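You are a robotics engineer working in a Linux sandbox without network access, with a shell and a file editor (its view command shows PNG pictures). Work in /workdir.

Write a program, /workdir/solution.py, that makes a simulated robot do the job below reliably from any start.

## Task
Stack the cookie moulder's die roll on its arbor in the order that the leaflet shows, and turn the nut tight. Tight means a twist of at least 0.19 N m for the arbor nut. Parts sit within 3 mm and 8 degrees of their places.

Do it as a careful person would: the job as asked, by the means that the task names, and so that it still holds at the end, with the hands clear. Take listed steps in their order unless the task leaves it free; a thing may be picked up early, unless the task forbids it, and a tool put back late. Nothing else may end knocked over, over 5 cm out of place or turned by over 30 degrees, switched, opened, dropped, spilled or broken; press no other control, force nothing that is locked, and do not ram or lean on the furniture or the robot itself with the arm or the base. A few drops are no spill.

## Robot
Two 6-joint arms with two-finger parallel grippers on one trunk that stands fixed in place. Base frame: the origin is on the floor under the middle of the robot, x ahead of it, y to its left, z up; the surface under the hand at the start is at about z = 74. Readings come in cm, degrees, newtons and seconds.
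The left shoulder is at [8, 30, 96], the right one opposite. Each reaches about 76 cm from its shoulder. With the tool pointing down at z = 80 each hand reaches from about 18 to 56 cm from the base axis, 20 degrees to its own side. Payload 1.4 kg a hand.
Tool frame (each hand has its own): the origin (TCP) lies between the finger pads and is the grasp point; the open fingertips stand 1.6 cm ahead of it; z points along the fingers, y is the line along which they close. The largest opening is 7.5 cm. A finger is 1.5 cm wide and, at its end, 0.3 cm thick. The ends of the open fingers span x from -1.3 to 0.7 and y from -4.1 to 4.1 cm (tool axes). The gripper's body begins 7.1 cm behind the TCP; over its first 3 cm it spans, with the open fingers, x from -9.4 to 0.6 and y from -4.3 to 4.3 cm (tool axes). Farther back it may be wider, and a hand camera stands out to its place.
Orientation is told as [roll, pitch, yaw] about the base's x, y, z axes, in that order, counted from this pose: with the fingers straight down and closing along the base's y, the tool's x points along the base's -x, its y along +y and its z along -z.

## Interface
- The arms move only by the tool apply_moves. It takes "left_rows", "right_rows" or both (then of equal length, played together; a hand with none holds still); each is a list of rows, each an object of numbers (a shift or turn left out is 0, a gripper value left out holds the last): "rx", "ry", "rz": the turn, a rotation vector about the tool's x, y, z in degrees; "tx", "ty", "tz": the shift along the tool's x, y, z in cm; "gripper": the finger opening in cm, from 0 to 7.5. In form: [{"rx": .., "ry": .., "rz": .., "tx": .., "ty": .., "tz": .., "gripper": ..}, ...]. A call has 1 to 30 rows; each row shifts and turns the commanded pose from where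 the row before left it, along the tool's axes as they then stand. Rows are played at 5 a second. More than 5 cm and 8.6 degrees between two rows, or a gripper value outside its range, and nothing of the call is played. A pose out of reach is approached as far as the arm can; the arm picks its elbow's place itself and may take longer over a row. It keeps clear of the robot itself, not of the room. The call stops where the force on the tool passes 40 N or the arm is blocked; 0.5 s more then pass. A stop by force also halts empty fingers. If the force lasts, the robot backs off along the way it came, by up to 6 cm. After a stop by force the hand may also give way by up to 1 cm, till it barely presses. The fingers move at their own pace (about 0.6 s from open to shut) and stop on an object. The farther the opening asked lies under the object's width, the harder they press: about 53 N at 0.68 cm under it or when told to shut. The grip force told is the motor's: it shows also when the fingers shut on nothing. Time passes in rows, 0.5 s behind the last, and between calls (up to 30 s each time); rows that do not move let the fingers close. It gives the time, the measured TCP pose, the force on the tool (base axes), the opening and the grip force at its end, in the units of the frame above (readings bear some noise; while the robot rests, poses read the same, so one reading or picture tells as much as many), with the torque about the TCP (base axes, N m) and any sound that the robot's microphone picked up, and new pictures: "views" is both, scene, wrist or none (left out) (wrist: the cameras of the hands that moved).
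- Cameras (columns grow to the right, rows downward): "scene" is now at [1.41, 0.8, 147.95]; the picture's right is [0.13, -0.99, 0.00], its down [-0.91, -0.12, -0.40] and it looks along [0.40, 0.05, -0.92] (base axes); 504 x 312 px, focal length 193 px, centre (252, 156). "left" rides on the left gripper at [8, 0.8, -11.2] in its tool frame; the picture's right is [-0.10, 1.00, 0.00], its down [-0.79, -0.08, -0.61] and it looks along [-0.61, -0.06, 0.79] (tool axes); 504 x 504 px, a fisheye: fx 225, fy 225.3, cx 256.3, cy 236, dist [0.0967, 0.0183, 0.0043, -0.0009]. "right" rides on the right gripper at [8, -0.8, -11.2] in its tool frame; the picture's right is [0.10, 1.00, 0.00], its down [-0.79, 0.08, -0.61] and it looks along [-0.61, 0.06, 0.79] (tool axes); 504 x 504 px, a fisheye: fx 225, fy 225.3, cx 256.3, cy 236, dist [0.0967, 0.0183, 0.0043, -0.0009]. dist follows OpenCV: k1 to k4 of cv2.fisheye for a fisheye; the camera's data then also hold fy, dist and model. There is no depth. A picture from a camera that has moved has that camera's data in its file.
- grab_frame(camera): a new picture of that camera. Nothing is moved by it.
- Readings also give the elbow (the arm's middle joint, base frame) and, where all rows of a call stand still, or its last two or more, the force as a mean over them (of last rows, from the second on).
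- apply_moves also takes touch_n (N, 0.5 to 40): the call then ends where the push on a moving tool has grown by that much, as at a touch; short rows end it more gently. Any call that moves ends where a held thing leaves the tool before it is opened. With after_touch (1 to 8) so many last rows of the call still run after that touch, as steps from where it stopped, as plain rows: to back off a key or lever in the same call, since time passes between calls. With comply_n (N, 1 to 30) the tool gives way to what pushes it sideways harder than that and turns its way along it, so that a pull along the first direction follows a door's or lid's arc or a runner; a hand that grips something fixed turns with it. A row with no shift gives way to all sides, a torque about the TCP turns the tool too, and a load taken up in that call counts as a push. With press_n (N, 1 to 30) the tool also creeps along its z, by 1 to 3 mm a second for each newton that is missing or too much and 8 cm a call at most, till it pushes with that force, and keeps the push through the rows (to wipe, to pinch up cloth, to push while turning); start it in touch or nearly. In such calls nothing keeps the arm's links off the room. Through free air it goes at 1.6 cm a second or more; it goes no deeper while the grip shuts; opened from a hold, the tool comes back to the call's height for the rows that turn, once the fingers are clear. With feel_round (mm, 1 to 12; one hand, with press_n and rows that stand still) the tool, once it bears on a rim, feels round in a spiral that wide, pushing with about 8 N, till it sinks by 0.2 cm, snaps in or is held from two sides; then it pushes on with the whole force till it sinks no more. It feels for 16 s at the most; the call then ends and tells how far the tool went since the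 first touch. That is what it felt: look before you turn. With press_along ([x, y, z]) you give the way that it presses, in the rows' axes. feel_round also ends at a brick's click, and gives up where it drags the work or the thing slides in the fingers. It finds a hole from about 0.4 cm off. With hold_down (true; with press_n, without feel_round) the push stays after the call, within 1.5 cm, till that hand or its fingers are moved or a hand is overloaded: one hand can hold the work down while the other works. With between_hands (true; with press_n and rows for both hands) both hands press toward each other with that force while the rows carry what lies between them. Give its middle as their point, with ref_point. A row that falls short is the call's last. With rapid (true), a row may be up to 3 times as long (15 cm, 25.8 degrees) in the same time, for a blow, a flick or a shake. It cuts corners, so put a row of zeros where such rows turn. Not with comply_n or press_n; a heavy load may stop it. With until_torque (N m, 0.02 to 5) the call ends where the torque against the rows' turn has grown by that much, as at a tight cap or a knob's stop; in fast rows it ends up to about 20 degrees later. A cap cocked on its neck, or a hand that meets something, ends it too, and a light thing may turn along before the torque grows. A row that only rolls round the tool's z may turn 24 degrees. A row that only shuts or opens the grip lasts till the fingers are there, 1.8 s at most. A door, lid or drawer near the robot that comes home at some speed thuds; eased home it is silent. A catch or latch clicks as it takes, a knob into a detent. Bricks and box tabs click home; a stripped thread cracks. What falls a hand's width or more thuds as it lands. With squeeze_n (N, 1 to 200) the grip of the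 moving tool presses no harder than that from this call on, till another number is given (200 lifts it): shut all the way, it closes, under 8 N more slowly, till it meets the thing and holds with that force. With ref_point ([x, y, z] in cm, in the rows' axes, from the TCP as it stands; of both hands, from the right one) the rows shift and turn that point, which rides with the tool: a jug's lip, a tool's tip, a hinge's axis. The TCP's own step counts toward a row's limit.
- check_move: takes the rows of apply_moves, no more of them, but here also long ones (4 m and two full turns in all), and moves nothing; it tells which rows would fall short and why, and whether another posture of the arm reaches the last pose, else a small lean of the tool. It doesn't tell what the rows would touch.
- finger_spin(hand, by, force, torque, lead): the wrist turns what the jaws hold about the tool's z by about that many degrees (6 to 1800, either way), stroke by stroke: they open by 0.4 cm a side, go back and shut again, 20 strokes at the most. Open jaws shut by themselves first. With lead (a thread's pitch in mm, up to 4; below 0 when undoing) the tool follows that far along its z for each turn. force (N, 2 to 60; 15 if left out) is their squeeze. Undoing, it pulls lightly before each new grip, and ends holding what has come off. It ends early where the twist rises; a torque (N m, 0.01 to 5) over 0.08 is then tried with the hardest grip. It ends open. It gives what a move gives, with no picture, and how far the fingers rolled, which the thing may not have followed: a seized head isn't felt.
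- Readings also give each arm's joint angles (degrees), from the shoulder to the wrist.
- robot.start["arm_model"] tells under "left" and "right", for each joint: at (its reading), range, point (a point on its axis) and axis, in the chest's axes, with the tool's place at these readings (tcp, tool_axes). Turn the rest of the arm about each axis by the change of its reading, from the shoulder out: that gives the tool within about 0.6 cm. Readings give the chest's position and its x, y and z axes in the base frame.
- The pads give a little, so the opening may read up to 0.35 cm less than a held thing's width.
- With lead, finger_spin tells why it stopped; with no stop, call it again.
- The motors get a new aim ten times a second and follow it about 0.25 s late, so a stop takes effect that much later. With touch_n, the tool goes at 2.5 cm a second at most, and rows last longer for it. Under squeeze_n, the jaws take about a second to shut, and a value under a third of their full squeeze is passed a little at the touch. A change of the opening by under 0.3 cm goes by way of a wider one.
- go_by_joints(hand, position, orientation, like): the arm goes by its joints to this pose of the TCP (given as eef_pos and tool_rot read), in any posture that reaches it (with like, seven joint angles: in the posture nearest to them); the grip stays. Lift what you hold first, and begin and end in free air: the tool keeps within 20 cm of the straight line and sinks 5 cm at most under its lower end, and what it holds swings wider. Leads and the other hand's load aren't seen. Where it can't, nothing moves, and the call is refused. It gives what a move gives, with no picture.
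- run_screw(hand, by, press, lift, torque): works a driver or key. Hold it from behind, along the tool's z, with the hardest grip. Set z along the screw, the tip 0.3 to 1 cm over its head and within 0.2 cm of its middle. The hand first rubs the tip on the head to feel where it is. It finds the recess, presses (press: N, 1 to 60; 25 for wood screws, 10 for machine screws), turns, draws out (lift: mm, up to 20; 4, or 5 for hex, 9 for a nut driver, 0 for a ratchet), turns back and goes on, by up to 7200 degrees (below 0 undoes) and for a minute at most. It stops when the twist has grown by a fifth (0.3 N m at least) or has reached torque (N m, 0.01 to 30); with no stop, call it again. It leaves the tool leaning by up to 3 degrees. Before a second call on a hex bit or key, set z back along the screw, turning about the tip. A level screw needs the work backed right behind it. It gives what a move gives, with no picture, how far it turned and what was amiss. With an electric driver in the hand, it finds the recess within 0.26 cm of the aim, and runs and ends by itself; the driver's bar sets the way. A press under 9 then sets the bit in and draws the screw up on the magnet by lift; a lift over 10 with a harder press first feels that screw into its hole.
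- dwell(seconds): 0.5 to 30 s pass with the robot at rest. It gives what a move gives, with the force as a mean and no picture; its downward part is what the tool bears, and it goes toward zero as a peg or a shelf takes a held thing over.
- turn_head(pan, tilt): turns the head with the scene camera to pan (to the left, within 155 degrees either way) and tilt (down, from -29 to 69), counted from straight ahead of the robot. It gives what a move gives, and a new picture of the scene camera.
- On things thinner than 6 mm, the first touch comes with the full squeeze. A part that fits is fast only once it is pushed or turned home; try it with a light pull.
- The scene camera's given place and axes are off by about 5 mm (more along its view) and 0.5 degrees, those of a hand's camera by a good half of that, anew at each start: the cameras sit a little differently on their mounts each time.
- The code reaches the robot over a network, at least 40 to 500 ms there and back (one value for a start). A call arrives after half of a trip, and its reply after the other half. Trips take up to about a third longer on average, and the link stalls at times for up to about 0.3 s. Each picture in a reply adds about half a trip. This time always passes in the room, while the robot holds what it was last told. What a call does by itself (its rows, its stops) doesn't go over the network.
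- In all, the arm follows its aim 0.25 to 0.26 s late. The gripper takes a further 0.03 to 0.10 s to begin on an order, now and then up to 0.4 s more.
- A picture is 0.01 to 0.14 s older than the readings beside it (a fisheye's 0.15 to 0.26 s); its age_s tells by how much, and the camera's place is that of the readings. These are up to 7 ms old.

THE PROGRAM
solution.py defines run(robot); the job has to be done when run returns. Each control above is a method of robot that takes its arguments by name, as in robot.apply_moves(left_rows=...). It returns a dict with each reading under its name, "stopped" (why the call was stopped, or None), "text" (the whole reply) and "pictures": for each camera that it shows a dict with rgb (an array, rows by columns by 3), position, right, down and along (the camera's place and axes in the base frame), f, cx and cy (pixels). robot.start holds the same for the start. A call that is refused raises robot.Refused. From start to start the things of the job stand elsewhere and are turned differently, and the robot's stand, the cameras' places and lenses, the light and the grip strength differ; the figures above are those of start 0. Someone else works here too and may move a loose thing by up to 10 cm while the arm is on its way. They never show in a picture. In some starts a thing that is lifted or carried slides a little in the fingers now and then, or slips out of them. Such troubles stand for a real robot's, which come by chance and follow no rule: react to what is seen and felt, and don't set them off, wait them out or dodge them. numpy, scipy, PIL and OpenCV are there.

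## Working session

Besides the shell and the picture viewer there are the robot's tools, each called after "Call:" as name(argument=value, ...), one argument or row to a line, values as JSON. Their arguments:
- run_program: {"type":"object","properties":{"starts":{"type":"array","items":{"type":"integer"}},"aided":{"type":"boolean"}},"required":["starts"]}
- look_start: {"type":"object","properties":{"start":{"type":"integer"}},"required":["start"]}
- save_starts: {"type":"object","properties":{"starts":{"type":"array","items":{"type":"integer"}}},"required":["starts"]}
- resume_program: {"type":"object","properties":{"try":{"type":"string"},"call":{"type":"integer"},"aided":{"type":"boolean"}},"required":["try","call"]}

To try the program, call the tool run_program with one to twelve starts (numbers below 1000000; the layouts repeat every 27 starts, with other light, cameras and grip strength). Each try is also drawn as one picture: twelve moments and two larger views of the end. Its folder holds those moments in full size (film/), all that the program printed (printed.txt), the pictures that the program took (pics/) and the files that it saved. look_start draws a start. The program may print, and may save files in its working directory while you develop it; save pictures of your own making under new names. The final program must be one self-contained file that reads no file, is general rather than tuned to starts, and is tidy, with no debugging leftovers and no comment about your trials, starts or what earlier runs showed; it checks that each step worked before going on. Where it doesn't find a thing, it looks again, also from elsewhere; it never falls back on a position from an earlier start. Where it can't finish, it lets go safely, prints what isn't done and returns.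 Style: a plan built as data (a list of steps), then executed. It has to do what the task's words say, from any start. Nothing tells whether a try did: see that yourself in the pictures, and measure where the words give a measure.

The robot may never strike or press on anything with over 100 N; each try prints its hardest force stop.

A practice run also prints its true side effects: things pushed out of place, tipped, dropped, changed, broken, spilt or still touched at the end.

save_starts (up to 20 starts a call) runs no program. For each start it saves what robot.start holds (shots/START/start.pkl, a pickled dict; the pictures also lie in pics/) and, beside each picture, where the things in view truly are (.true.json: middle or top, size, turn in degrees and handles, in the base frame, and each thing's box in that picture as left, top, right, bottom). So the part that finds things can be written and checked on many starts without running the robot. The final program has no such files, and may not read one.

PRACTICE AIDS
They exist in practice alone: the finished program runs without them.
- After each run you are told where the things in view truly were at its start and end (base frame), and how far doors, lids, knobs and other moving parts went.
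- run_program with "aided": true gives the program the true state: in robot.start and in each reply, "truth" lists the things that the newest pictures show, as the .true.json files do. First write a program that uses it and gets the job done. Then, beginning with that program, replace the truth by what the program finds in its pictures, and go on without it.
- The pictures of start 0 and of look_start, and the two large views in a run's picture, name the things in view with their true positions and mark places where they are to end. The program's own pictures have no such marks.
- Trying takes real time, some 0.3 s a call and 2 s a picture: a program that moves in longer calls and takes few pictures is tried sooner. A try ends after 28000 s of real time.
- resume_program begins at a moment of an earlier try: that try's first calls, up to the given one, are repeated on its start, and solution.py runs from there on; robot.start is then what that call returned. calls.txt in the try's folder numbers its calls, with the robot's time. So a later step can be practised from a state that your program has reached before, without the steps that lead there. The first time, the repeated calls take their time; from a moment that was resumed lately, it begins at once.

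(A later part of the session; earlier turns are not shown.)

Call:
run_program(
  starts=[4017,4019,4021,4028,4029,4035,4039,4043,4047,4050,4060,4066],
)

```text
start 4017: the program ran to its end; ended at 663 s after 322 calls; force stops 0; side effects: none; picture: runs/043_start4017/film.png
truly, at the start (base frame, cm): drive gear middle [34.6, 14.8, 74.8], turned -84.0 degrees; spacer middle [50.2, -3.3, 74.6], turned -11.0 degrees; blue die ring middle [44.2, 16.2, 75.5], turned -103.0 degrees; spacer middle [60.9, 2.5, 74.6], turned 46.0 degrees; white die ring middle [56.5, 15.9, 75.5], turned -163.0 degrees; spacer middle [35.8, 5.9, 74.6], turned -178.0 degrees; green die ring middle [44.5, 31.2, 75.5], turned -79.0 degrees; end collar middle [32.8, 25.6, 74.7], turned 37.0 degrees; arbor nut middle [38.1, -15.9, 75.0], turned -19.0 degrees; striped cookie middle [37.1, 41.1, 75.9], turned 115.0 degrees; jam cookie middle [43.7, 41.1, 75.8], turned -78.0 degrees; jam cookie middle [49.8, 41.1, 75.8], turned -39.0 degrees; cocoa cookie middle [36.9, 48.1, 75.8], turned -147.0 degrees; cocoa cookie middle [43.6, 48.2, 75.8], turned -169.0 degrees; striped cookie middle [56.4, 41.2, 75.9], turned 71.0 degrees; cocoa cookie middle [50.2, 48.3, 75.8], turned 31.0 degrees
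truly, at the end (base frame, cm): drive gear middle [52.0, 6.0, 77.0], turned -90.0 degrees; spacer middle [52.0, 6.0, 86.8], turned -50.0 degrees; blue die ring middle [52.0, 6.0, 80.5], turned -90.0 degrees; white die ring middle [52.0, 6.0, 84.7], turned -93.0 degrees; spacer middle [52.0, 6.0, 82.6], turned -163.0 degrees; green die ring middle [52.0, 6.0, 88.9], turned -92.0 degrees; end collar middle [52.1, 6.0, 91.1], turned 73.0 degrees; arbor nut middle [52.0, 6.0, 92.9], turned 11.0 degrees; striped cookie middle [37.1, 41.1, 75.9], turned 115.0 degrees; cocoa cookie middle [36.9, 48.1, 75.8], turned -147.0 degrees; cocoa cookie middle [36.9, 55.1, 75.8], turned 87.0 degrees; jam cookie middle [43.7, 41.1, 75.8], turned -78.0 degrees; cocoa cookie middle [43.6, 48.2, 75.8], turned -169.0 degrees; jam cookie middle [43.5, 55.2, 75.8], turned 31.0 degrees; jam cookie middle [49.8, 41.1, 75.8], turned -39.0 degrees; cocoa cookie middle [50.2, 48.3, 75.8], turned 31.0 degrees
The die roll is stacked and its nut is tight.

start 4019: the program ran to its end; ended at 640 s after 319 calls; force stops 0; side effects: none; picture: runs/043_start4019/film.png
truly, at the start (base frame, cm): drive gear middle [28.9, 7.0, 74.8], turned -5.0 degrees; spacer middle [32.0, -18.9, 74.6], turned -122.0 degrees; blue die ring middle [50.7, 16.5, 75.5], turned -150.0 degrees; spacer middle [53.7, -13.7, 74.6], turned -7.0 degrees; white die ring middle [56.2, 5.6, 75.5], turned -17.0 degrees; spacer middle [40.1, 10.8, 74.6], turned -113.0 degrees; green die ring middle [34.8, 21.9, 75.5], turned 175.0 degrees; end collar middle [34.8, -5.2, 74.7], turned 0.0 degrees; arbor nut middle [46.0, -18.0, 75.0], turned -117.0 degrees; jam cookie middle [38.7, 31.1, 75.8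], turned -78.0 degrees; jam cookie middle [44.8, 31.1, 75.8], turned -39.0 degrees; striped cookie middle [32.1, 31.1, 75.9], turned 115.0 degrees; cocoa cookie middle [38.6, 38.2, 75.8], turned -169.0 degrees; cocoa cookie middle [45.2, 38.3, 75.8], turned 31.0 degrees; striped cookie middle [51.4, 31.2, 75.9], turned 71.0 degrees; cocoa cookie middle [31.9, 38.1, 75.8], turned -147.0 degrees
truly, at the end (base frame, cm): drive gear middle [47.0, -4.0, 77.0], turned -30.0 degrees; spacer middle [47.0, -4.0, 82.6], turned -102.0 degrees; blue die ring middle [47.0, -4.0, 80.5], turned 151.0 degrees; spacer middle [47.0, -3.9, 86.8], turned 3.0 degrees; white die ring middle [47.0, -4.0, 84.7], turned -26.0 degrees; spacer middle [47.1, -4.0, 78.4], turned -128.0 degrees; green die ring middle [47.0, -4.0, 88.9], turned 152.0 degrees; end collar middle [46.9, -4.0, 91.1], turned 9.0 degrees; arbor nut middle [47.0, -4.0, 92.9], turned -102.0 degrees; cocoa cookie middle [31.9, 45.1, 75.8], turned 87.0 degrees; cocoa cookie middle [31.9, 38.1, 75.8], turned -147.0 degrees; stop pin middle [51.0, 53.2, 84.8], turned 180.0 degrees; jam cookie middle [38.5, 45.2, 75.8], turned 31.0 degrees; cocoa cookie middle [38.6, 38.2, 75.8], turned -169.0 degrees; striped cookie middle [32.1, 31.1, 75.9], turned 115.0 degrees; jam cookie middle [38.7, 31.1, 75.8], turned -78.0 degrees
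put on the part of panel 4: the blue die ring is not where it was
The die roll is stacked and its nut is tight.

start 4021: the program ran to its end; ended at 749 s after 402 calls; force stops 0; side effects: none; picture: runs/043_start4021/film.png
truly, at the start (base frame, cm): drive gear middle [44.2, 10.9, 74.8], turned -101.0 degrees; spacer middle [38.0, -10.3, 74.6], turned -140.0 degrees; blue die ring middle [49.4, 21.0, 75.5], turned 39.0 degrees; spacer middle [56.9, -5.2, 74.6], turned -150.0 degrees; white die ring middle [48.0, -20.1, 75.5], turned -180.0 degrees; spacer middle [29.3, -9.2, 74.6], turned 172.0 degrees; green die ring middle [35.7, 2.7, 75.5], turned 71.0 degrees; end collar middle [33.5, -19.8, 74.7], turned -8.0 degrees; arbor nut middle [45.7, -12.4, 75.0], turned 80.0 degrees; jam cookie middle [38.7, 36.1, 75.8], turned -78.0 degrees; jam cookie middle [44.8, 36.1, 75.8], turned -39.0 degrees; striped cookie middle [32.1, 36.1, 75.9], turned 115.0 degrees; cocoa cookie middle [38.6, 43.2, 75.8], turned -169.0 degrees; striped cookie middle [51.4, 36.2, 75.9], turned 71.0 degrees; cocoa cookie middle [45.2, 43.3, 75.8], turned 31.0 degrees; cocoa cookie middle [31.9, 43.1, 75.8], turned -147.0 degrees
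truly, at the end (base frame, cm): drive gear middle [47.0, 1.0, 77.0], turned -90.0 degrees; spacer middle [47.0, 1.0, 82.6], turned -126.0 degrees; blue die ring middle [47.0, 1.0, 80.5], turned 30.0 degrees; spacer middle [47.0, 0.9, 86.8], turned -154.0 degrees; white die ring middle [47.0, 1.0, 84.7], turned 151.0 degrees; green die ring middle [47.0, 1.0, 88.9], turned 92.0 degrees; end collar middle [47.0, 1.0, 91.1], turned 15.0 degrees; arbor nut middle [47.0, 1.0, 92.9], turned 72.0 degrees; cocoa cookie middle [31.9, 43.1, 75.8], turned -147.0 degrees; cocoa cookie middle [31.9, 50.1, 75.8], turned 87.0 degrees; striped cookie middle [32.1, 36.1, 75.9], turned 115.0 degrees; cocoa cookie middle [38.6, 43.2, 75.8], turned -169.0 degrees; jam cookie middle [38.5, 50.2, 75.8], turned 31.0 degrees; stop pin middle [51.0, 58.2, 84.8], turned 180.0 degrees; jam cookie middle [38.7, 36.1, 75.8], turned -78.0 degrees; cocoa cookie middle [45.2, 43.3, 75.8], turned 31.0 degrees
put on the part of panel 8: the right arm was stopped: stopped in row 6 (right hand): the held thing left the tool; the commanded pose is now the measured one
put on the part of panel 8: the left arm was stopped: stopped in row 6 (left hand): the held thing left the tool; the commanded pose is now the measured one
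The die roll is stacked and its nut is tight.

start 4028: the program ran to its end; ended at 756 s after 365 calls; force stops 0; side effects: none; picture: runs/043_start4028/film.png
truly, at the start (base frame, cm): drive gear middle [42.3, 0.5, 74.8], turned 145.0 degrees; spacer middle [34.4, -14.2, 74.6], turned 170.0 degrees; blue die ring middle [51.4, 15.9, 75.5], turned 150.0 degrees; spacer middle [43.4, 22.3, 74.6], turned -74.0 degrees; white die ring middle [37.7, 13.7, 75.5], turned 174.0 degrees; spacer middle [57.9, -18.9, 74.6], turned -88.0 degrees; green die ring middle [33.5, 2.3, 75.5], turned 110.0 degrees; end collar middle [44.1, -9.3, 74.7], turned 180.0 degrees; arbor nut middle [59.2, -3.9, 75.0], turned 117.0 degrees; striped cookie middle [37.1, 36.1, 75.9], turned 115.0 degrees; jam cookie middle [43.7, 36.1, 75.8], turned -78.0 degrees; jam cookie middle [49.8, 36.1, 75.8], turned -39.0 degrees; cocoa cookie middle [36.9, 43.1, 75.8], turned -147.0 degrees; cocoa cookie middle [43.6, 43.2, 75.8], turned -169.0 degrees; cocoa cookie middle [50.2, 43.3, 75.8], turned 31.0 degrees; striped cookie middle [56.4, 36.2, 75.9], turned 71.0 degrees
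truly, at the end (base frame, cm): drive gear middle [52.0, 1.0, 77.0], turned -150.0 degrees; spacer middle [52.0, 1.0, 78.4], turned -162.0 degrees; blue die ring middle [52.0, 1.0, 80.5], turned 151.0 degrees; spacer middle [52.0, 0.9, 82.6], turned -89.0 degrees; white die ring middle [52.0, 1.0, 84.7], turned 150.0 degrees; spacer middle [52.0, 1.0, 86.8], turned -47.0 degrees; green die ring middle [52.0, 1.0, 88.9], turned 89.0 degrees; end collar middle [52.0, 1.0, 91.1], turned -171.0 degrees; arbor nut middle [52.0, 1.0, 92.9], turned 73.0 degrees; cocoa cookie middle [36.9, 43.1, 75.8], turned -147.0 degrees; cocoa cookie middle [36.9, 50.1, 75.8], turned 87.0 degrees; striped cookie middle [37.1, 36.1, 75.9], turned 115.0 degrees; cocoa cookie middle [43.6, 43.2, 75.8], turned -169.0 degrees; jam cookie middle [43.5, 50.2, 75.8], turned 31.0 degrees; jam cookie middle [43.7, 36.1, 75.8], turned -78.0 degrees; stop pin middle [56.0, 58.2, 84.8], turned 180.0 degrees
put on the part of panel 2: a pose is out of the left arm's reach
The die roll is stacked and its nut is tight.

start 4029: the program ran to its end; ended at 988 s after 425 calls; force stops 0; side effects: none; picture: runs/043_start4029/film.png
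truly, at the start (base frame, cm): drive gear middle [32.4, -1.8, 74.8], turned 16.0 degrees; spacer middle [52.5, -17.6, 74.6], turned 152.0 degrees; blue die ring middle [57.3, 17.9, 75.5], turned 64.0 degrees; spacer middle [40.5, -12.8, 74.6], turned -152.0 degrees; white die ring middle [47.9, 26.3, 75.5], turned -83.0 degrees; spacer middle [59.6, 2.8, 74.6], turned -128.0 degrees; green die ring middle [40.5, -0.3, 75.5], turned 180.0 degrees; end collar middle [54.1, -8.7, 74.7], turned -75.0 degrees; arbor nut middle [45.5, 13.9, 75.0], turned -34.0 degrees; striped cookie middle [37.1, 36.1, 75.9], turned 115.0 degrees; jam cookie middle [43.7, 36.1, 75.8], turned -78.0 degrees; jam cookie middle [49.8, 36.1, 75.8], turned -39.0 degrees; cocoa cookie middle [36.9, 43.1, 75.8], turned -147.0 degrees; cocoa cookie middle [43.6, 43.2, 75.8], turned -169.0 degrees; cocoa cookie middle [50.2, 43.3, 75.8], turned 31.0 degrees; striped cookie middle [56.4, 36.2, 75.9], turned 71.0 degrees
truly, at the end (base frame, cm): drive gear middle [52.0, 1.0, 77.0], turned -30.0 degrees; spacer middle [52.0, 1.0, 86.8], turned 77.0 degrees; blue die ring middle [52.0, 1.0, 80.5], turned 33.0 degrees; spacer middle [52.0, 1.0, 78.4], turned -142.0 degrees; white die ring middle [52.0, 1.0, 84.7], turned -88.0 degrees; spacer middle [52.0, 1.0, 82.6], turned -104.0 degrees; green die ring middle [52.0, 1.0, 88.9], turned -147.0 degrees; end collar middle [52.1, 1.0, 91.1], turned -128.0 degrees; arbor nut middle [52.0, 1.0, 92.9], turned -45.0 degrees; cocoa cookie middle [36.9, 43.1, 75.8], turned -147.0 degrees; cocoa cookie middle [36.9, 50.1, 75.8], turned 87.0 degrees; striped cookie middle [37.1, 36.1, 75.9], turned 115.0 degrees; cocoa cookie middle [43.6, 43.2, 75.8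], turned -169.0 degrees; jam cookie middle [43.5, 50.2, 75.8], turned 31.0 degrees; jam cookie middle [43.7, 36.1, 75.8], turned -78.0 degrees; stop pin middle [56.0, 58.2, 84.8], turned 180.0 degrees
put on the part of panel 7: the right arm was stopped: stopped in row 10 (right hand): the held thing left the tool; the commanded pose is now the measured one
put on the part of panel 7: the left arm was stopped: stopped in row 8 (left hand): the held thing left the tool; the commanded pose is now the measured one
The die roll is stacked and its nut is tight.

start 4035: the program ran to its end; ended at 710 s after 326 calls; force stops 0; side effects: none; picture: runs/043_start4035/film.png
truly, at the start (base frame, cm): drive gear middle [36.0, 12.1, 74.8], turned -102.0 degrees; spacer middle [41.4, -19.6, 74.6], turned -67.0 degrees; blue die ring middle [31.5, 25.1, 75.5], turned -20.0 degrees; spacer middle [52.0, -10.5, 74.6], turned -46.0 degrees; white die ring middle [50.1, 12.3, 75.5], turned 129.0 degrees; spacer middle [44.5, -8.7, 74.6], turned -108.0 degrees; green die ring middle [43.0, 26.9, 75.5], turned 113.0 degrees; end collar middle [30.3, -4.1, 74.7], turned -153.0 degrees; arbor nut middle [34.2, -11.9, 75.0], turned 127.0 degrees; jam cookie middle [38.7, 36.1, 75.8], turned -78.0 degrees; jam cookie middle [44.8, 36.1, 75.8], turned -39.0 degrees; striped cookie middle [32.1, 36.1, 75.9], turned 115.0 degrees; striped cookie middle [51.4, 36.2, 75.9], turned 71.0 degrees; cocoa cookie middle [38.6, 43.2, 75.8], turned -169.0 degrees; cocoa cookie middle [45.2, 43.3, 75.8], turned 31.0 degrees; cookie board middle [45.0, 43.2, 74.5], turned -90.0 degrees
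truly, at the end (base frame, cm): drive gear middle [47.0, 1.0, 77.0], turned -91.0 degrees; spacer middle [47.0, 1.0, 82.6], turned -42.0 degrees; blue die ring middle [47.0, 1.0, 80.5], turned -30.0 degrees; white die ring middle [47.0, 1.0, 84.7], turned 148.0 degrees; spacer middle [47.0, 1.0, 86.8], turned -138.0 degrees; green die ring middle [47.0, 1.0, 88.9], turned 92.0 degrees; end collar middle [47.0, 1.0, 91.1], turned -137.0 degrees; arbor nut middle [47.0, 1.0, 92.9], turned 147.0 degrees; cocoa cookie middle [31.9, 43.1, 75.8], turned -147.0 degrees; cocoa cookie middle [31.9, 50.1, 75.8], turned 87.0 degrees; striped cookie middle [32.1, 36.1, 75.9], turned 115.0 degrees; cocoa cookie middle [38.6, 43.2, 75.8], turned -169.0 degrees; jam cookie middle [38.5, 50.2, 75.8], turned 31.0 degrees; jam cookie middle [38.7, 36.1, 75.8], turned -78.0 degrees; stop pin middle [51.0, 58.2, 84.8], turned 180.0 degrees; cocoa cookie middle [45.2, 43.3, 75.8], turned 31.0 degrees
The die roll is stacked and its nut is tight.

start 4039: the program ran to its end; ended at 792 s after 378 calls; force stops 0; side effects: none; picture: runs/043_start4039/film.png
truly, at the start (base frame, cm): drive gear middle [34.1, 7.5, 74.8], turned 153.0 degrees; spacer middle [48.3, -12.3, 74.6], turned 81.0 degrees; blue die ring middle [34.6, 16.6, 75.5], turned 158.0 degrees; spacer middle [60.4, 4.6, 74.6], turned 17.0 degrees; white die ring middle [42.9, 3.0, 75.5], turned -104.0 degrees; spacer middle [58.9, -2.5, 74.6], turned 175.0 degrees; green die ring middle [45.3, 16.9, 75.5], turned 112.0 degrees; end collar middle [40.2, -5.9, 74.7], turned 124.0 degrees; arbor nut middle [56.3, 15.3, 75.0], turned 62.0 degrees; striped cookie middle [37.1, 41.1, 75.9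], turned 115.0 degrees; jam cookie middle [43.7, 41.1, 75.8], turned -78.0 degrees; jam cookie middle [49.8, 41.1, 75.8], turned -39.0 degrees; cocoa cookie middle [36.9, 48.1, 75.8], turned -147.0 degrees; cocoa cookie middle [43.6, 48.2, 75.8], turned -169.0 degrees; striped cookie middle [56.4, 41.2, 75.9], turned 71.0 degrees; cocoa cookie middle [50.2, 48.3, 75.8], turned 31.0 degrees
truly, at the end (base frame, cm): drive gear middle [52.0, 6.0, 77.0], turned -150.0 degrees; blue die ring middle [52.0, 6.0, 80.5], turned 150.0 degrees; spacer middle [52.0, 6.0, 82.6], turned -9.0 degrees; white die ring middle [52.0, 6.0, 84.7], turned -90.0 degrees; spacer middle [52.0, 6.0, 86.8], turned -176.0 degrees; green die ring middle [52.0, 6.0, 88.9], turned 88.0 degrees; end collar middle [51.9, 6.0, 91.1], turned 150.0 degrees; arbor nut middle [52.0, 6.0, 92.9], turned 74.0 degrees; cocoa cookie middle [36.9, 48.1, 75.8], turned -147.0 degrees; striped cookie middle [37.1, 41.1, 75.9], turned 115.0 degrees; cocoa cookie middle [36.9, 55.1, 75.8], turned 87.0 degrees; cocoa cookie middle [43.6, 48.2, 75.8], turned -169.0 degrees; jam cookie middle [43.7, 41.1, 75.8], turned -78.0 degrees; jam cookie middle [43.5, 55.2, 75.8], turned 31.0 degrees; jam cookie middle [49.8, 41.1, 75.8], turned -39.0 degrees; cocoa cookie middle [50.2, 48.3, 75.8], turned 31.0 degrees
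free the parts that the stack would wall in: the right arm was stopped: stopped in row 6 (right hand): the held thing left the tool; the commanded pose is now the measured one
The die roll is stacked and its nut is tight.

start 4043: the program ran to its end; ended at 628 s after 288 calls; force stops 0; side effects: none; picture: runs/043_start4043/film.png
truly, at the start (base frame, cm): drive gear middle [41.7, -21.8, 74.8], turned -64.0 degrees; spacer middle [32.9, -25.5, 74.6], turned 15.0 degrees; blue die ring middle [67.4, -16.0, 75.5], turned 32.0 degrees; spacer middle [35.0, -36.0, 74.6], turned -123.0 degrees; white die ring middle [54.9, -26.0, 75.5], turned 142.0 degrees; spacer middle [29.1, -32.1, 74.6], turned -117.0 degrees; green die ring middle [59.2, -8.4, 75.5], turned 87.0 degrees; end collar middle [44.8, -11.7, 74.7], turned -144.0 degrees; arbor nut middle [46.3, -38.8, 75.0], turned -117.0 degrees; leaflet middle [59.0, -46.2, 87.3], turned -135.0 degrees; cocoa cookie middle [63.7, 11.4, 75.8], turned 168.0 degrees; striped cookie middle [58.8, 6.4, 75.9], turned 70.0 degrees; cocoa cookie middle [68.6, 16.4, 75.8], turned 42.0 degrees; cocoa cookie middle [68.5, 6.8, 75.8], turned 146.0 degrees; jam cookie middle [63.5, 1.7, 75.8], turned -123.0 degrees; jam cookie middle [73.3, 11.8, 75.8], turned -14.0 degrees
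truly, at the end (base frame, cm): drive gear middle [44.5, -29.0, 77.0], turned -15.0 degrees; spacer middle [44.6, -29.0, 82.6], turned -5.0 degrees; blue die ring middle [44.6, -29.0, 80.5], turned 45.0 degrees; spacer middle [44.6, -28.9, 78.4], turned -107.0 degrees; white die ring middle [44.6, -29.0, 84.7], turned 164.0 degrees; spacer middle [44.6, -28.9, 86.8], turned -56.0 degrees; green die ring middle [44.6, -29.0, 88.9], turned 48.0 degrees; end collar middle [44.6, -29.0, 91.1], turned -163.0 degrees; arbor nut middle [44.5, -29.0, 92.9], turned -121.0 degrees; leaflet middle [59.0, -46.2, 87.3], turned -135.0 degrees
The die roll is stacked and its nut is tight.

start 4047: the program ran to its end; ended at 615 s after 304 calls; force stops 0; side effects: none; picture: runs/043_start4047/film.png
truly, at the start (base frame, cm): drive gear middle [46.0, -9.7, 74.8], turned 44.0 degrees; spacer middle [54.9, -29.6, 74.6], turned 77.0 degrees; blue die ring middle [67.7, -17.3, 75.5], turned -175.0 degrees; spacer middle [54.2, -18.4, 74.6], turned -110.0 degrees; white die ring middle [47.4, -35.9, 75.5], turned -176.0 degrees; spacer middle [36.5, -37.1, 74.6], turned -12.0 degrees; green die ring middle [55.0, -3.1, 75.5], turned -91.0 degrees; end collar middle [29.2, -21.7, 74.7], turned 87.0 degrees; arbor nut middle [38.4, -20.9, 75.0], turned -133.0 degrees; leaflet middle [58.3, -47.2, 87.3], turned -136.0 degrees; cocoa cookie middle [63.7, 11.4, 75.8], turned 168.0 degrees; striped cookie middle [58.8, 6.4, 75.9], turned 70.0 degrees; cocoa cookie middle [68.6, 16.4, 75.8], turned 42.0 degrees; cocoa cookie middle [68.5, 6.8, 75.8], turned 146.0 degrees; jam cookie middle [63.5, 1.7, 75.8], turned -123.0 degrees; jam cookie middle [73.3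, 11.8, 75.8], turned -14.0 degrees
truly, at the end (base frame, cm): drive gear middle [44.5, -29.0, 77.0], turned 45.0 degrees; spacer middle [44.6, -29.1, 86.8], turned 45.0 degrees; blue die ring middle [44.6, -29.0, 80.5], turned 165.0 degrees; spacer middle [44.5, -29.0, 82.6], turned -117.0 degrees; white die ring middle [44.5, -29.0, 84.7], turned -135.0 degrees; spacer middle [44.6, -28.9, 78.4], turned 4.0 degrees; green die ring middle [44.5, -29.0, 88.9], turned -135.0 degrees; end collar middle [44.6, -29.0, 91.1], turned 36.0 degrees; arbor nut middle [44.5, -29.0, 92.9], turned -165.0 degrees; leaflet middle [58.3, -47.2, 87.3], turned -136.0 degrees
put on the part of panel 2: the drive gear is not where it was
The die roll is stacked and its nut is tight.

start 4050: the program ran to its end; ended at 693 s after 305 calls; force stops 0; side effects: none; picture: runs/043_start4050/film.png
truly, at the start (base frame, cm): drive gear middle [38.3, -2.3, 74.8], turned -16.0 degrees; spacer middle [34.6, -32.6, 74.6], turned 158.0 degrees; blue die ring middle [31.3, 9.9, 75.5], turned -172.0 degrees; spacer middle [32.6, -13.4, 74.6], turned -168.0 degrees; white die ring middle [43.3, 12.1, 75.5], turned 67.0 degrees; spacer middle [46.1, 2.3, 74.6], turned -102.0 degrees; green die ring middle [54.1, 7.7, 75.5], turned 57.0 degrees; end collar middle [27.5, -4.9, 74.7], turned -168.0 degrees; arbor nut middle [56.8, -15.3, 75.0], turned -145.0 degrees; cocoa cookie middle [38.6, 28.2, 75.8], turned -169.0 degrees; jam cookie middle [38.5, 35.2, 75.8], turned 31.0 degrees; cocoa cookie middle [45.2, 28.3, 75.8], turned 31.0 degrees; cocoa cookie middle [31.9, 28.1, 75.8], turned -147.0 degrees; jam cookie middle [45.2, 35.4, 75.8], turned -73.0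 degrees; cookie board middle [45.0, 28.2, 74.5], turned -90.0 degrees; cocoa cookie middle [31.9, 35.1, 75.8], turned 87.0 degrees
truly, at the end (base frame, cm): drive gear middle [47.0, -14.0, 77.0], turned -30.0 degrees; spacer middle [47.0, -14.0, 82.6], turned -177.0 degrees; blue die ring middle [47.0, -14.0, 80.5], turned 151.0 degrees; spacer middle [47.0, -14.1, 78.4], turned -178.0 degrees; white die ring middle [47.0, -14.0, 84.7], turned 29.0 degrees; spacer middle [46.9, -14.1, 86.8], turned -121.0 degrees; green die ring middle [47.0, -14.0, 88.9], turned 30.0 degrees; end collar middle [47.0, -14.0, 91.1], turned 153.0 degrees; arbor nut middle [47.0, -14.0, 92.9], turned 169.0 degrees; stop pin middle [51.0, 43.2, 84.8], turned 180.0 degrees; cocoa cookie middle [31.9, 35.1, 75.8], turned 87.0 degrees; jam cookie middle [38.5, 35.2, 75.8], turned 31.0 degrees; cocoa cookie middle [31.9, 28.1, 75.8], turned -147.0 degrees; cocoa cookie middle [38.6, 28.2, 75.8], turned -169.0 degrees; jam cookie middle [45.2, 35.4, 75.8], turned -73.0 degrees; striped cookie middle [32.1, 21.1, 75.9], turned 115.0 degrees
The die roll is stacked and its nut is tight.

start 4060: the program ran to its end; ended at 626 s after 297 calls; force stops 0; side effects: none; picture: runs/043_start4060/film.png
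truly, at the start (base frame, cm): drive gear middle [35.4, 29.8, 74.8], turned -35.0 degrees; spacer middle [38.7, -7.4, 74.6], turned -108.0 degrees; blue die ring middle [51.2, 30.2, 75.5], turned -119.0 degrees; spacer middle [31.3, -9.8, 74.6], turned 60.0 degrees; white die ring middle [56.1, 17.5, 75.5], turned -17.0 degrees; spacer middle [56.2, 2.1, 74.6], turned -34.0 degrees; green die ring middle [43.1, 17.1, 75.5], turned -6.0 degrees; end collar middle [48.0, -7.7, 74.7], turned -151.0 degrees; arbor nut middle [55.1, 10.2, 75.0], turned -160.0 degrees; jam cookie middle [38.7, 41.1, 75.8], turned -78.0 degrees; jam cookie middle [44.8, 41.1, 75.8], turned -39.0 degrees; striped cookie middle [32.1, 41.1, 75.9], turned 115.0 degrees; striped cookie middle [51.4, 41.2, 75.9], turned 71.0 degrees; cocoa cookie middle [38.6, 48.2, 75.8], turned -169.0 degrees; cocoa cookie middle [45.2, 48.3, 75.8], turned 31.0 degrees; cocoa cookie middle [31.9, 48.1, 75.8], turned -147.0 degrees
truly, at the end (base frame, cm): drive gear middle [47.0, 6.0, 77.0], turned -30.0 degrees; blue die ring middle [47.0, 6.0, 80.5], turned -150.0 degrees; white die ring middle [47.0, 6.0, 84.7], turned 29.0 degrees; spacer middle [47.0, 6.1, 86.8], turned -48.0 degrees; green die ring middle [47.0, 6.0, 88.9], turned -31.0 degrees; end collar middle [47.1, 6.0, 91.1], turned -160.0 degrees; arbor nut middle [47.0, 6.0, 92.9], turned -131.0 degrees; striped cookie middle [32.1, 41.1, 75.9], turned 115.0 degrees; cocoa cookie middle [31.9, 48.1, 75.8], turned -147.0 degrees; cocoa cookie middle [31.9, 55.1, 75.8], turned 87.0 degrees; jam cookie middle [38.7, 41.1, 75.8], turned -78.0 degrees; cocoa cookie middle [38.6, 48.2, 75.8], turned -169.0 degrees; jam cookie middle [38.5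, 55.2, 75.8], turned 31.0 degrees; jam cookie middle [44.8, 41.1, 75.8], turned -39.0 degrees; cocoa cookie middle [45.2, 48.3, 75.8], turned 31.0 degrees; stop pin middle [51.0, 63.2, 84.8], turned 180.0 degrees
The die roll is stacked and its nut is tight.

start 4066: the program ran to its end; ended at 746 s after 364 calls; force stops 0; side effects: none; picture: runs/043_start4066/film.png
truly, at the start (base frame, cm): drive gear middle [34.1, 7.5, 74.8], turned 153.0 degrees; spacer middle [48.3, -12.3, 74.6], turned 81.0 degrees; blue die ring middle [34.6, 16.6, 75.5], turned 158.0 degrees; spacer middle [60.4, 4.6, 74.6], turned 17.0 degrees; white die ring middle [42.9, 3.0, 75.5], turned -104.0 degrees; spacer middle [58.9, -2.5, 74.6], turned 175.0 degrees; green die ring middle [45.3, 16.9, 75.5], turned 112.0 degrees; end collar middle [40.2, -5.9, 74.7], turned 124.0 degrees; arbor nut middle [56.3, 15.3, 75.0], turned 62.0 degrees; striped cookie middle [37.1, 41.1, 75.9], turned 115.0 degrees; jam cookie middle [43.7, 41.1, 75.8], turned -78.0 degrees; jam cookie middle [49.8, 41.1, 75.8], turned -39.0 degrees; cocoa cookie middle [36.9, 48.1, 75.8], turned -147.0 degrees; cocoa cookie middle [43.6, 48.2, 75.8], turned -169.0 degrees; striped cookie middle [56.4, 41.2, 75.9], turned 71.0 degrees; cocoa cookie middle [50.2, 48.3, 75.8], turned 31.0 degrees
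truly, at the end (base frame, cm): drive gear middle [52.0, 6.0, 77.0], turned -150.0 degrees; blue die ring middle [52.0, 6.0, 80.5], turned 150.0 degrees; spacer middle [51.9, 6.0, 82.6], turned -22.0 degrees; white die ring middle [52.0, 6.0, 84.7], turned -88.0 degrees; spacer middle [52.1, 6.0, 86.8], turned -175.0 degrees; green die ring middle [52.0, 6.0, 88.9], turned 90.0 degrees; end collar middle [52.0, 6.1, 91.1], turned 144.0 degrees; arbor nut middle [52.0, 6.0, 92.9], turned 51.0 degrees; cocoa cookie middle [36.9, 48.1, 75.8], turned -147.0 degrees; striped cookie middle [37.1, 41.1, 75.9], turned 115.0 degrees; cocoa cookie middle [36.9, 55.1, 75.8], turned 87.0 degrees; cocoa cookie middle [43.6, 48.2, 75.8], turned -169.0 degrees; jam cookie middle [43.7, 41.1, 75.8], turned -78.0 degrees; jam cookie middle [43.5, 55.2, 75.8], turned 31.0 degrees; jam cookie middle [49.8, 41.1, 75.8], turned -39.0 degrees; cocoa cookie middle [50.2, 48.3, 75.8], turned 31.0 degrees
The die roll is stacked and its nut is tight.
```

```bash
cd /workdir && cmp solution.py runs/043_start4066/solution.py && echo "final file = tested file"; for k in "left the tool" "not where" "missed" "pushed aside" "out of the" "force on" "Not done" "nut is tight"; do echo "$k: $(cat runs/04[013]_*/printed.txt | grep -c "$k") in $(grep -l "$k" runs/04[013]_*/printed.txt | wc -l) tries"; done
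```

```text
final file = tested file
left the tool: 8 in 6 tries
not where: 8 in 8 tries
missed: 2 in 2 tries
pushed aside: 2 in 2 tries
out of the: 1 in 1 tries
force on: 1 in 1 tries
Not done: 0 in 0 tries
nut is tight: 36 in 36 tries
```

View /workdir/runs/043_start4029/film.png

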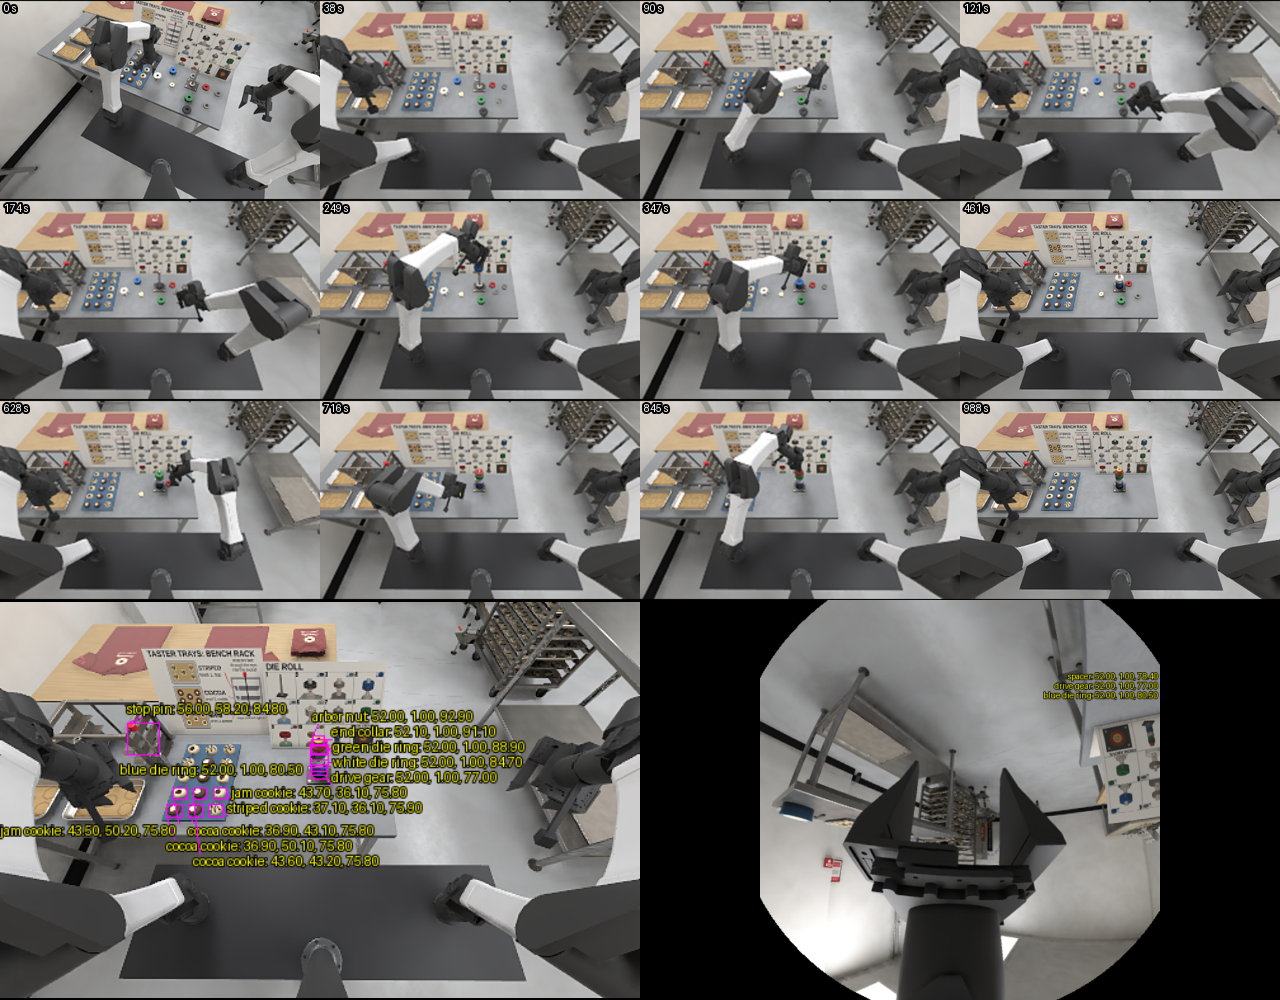

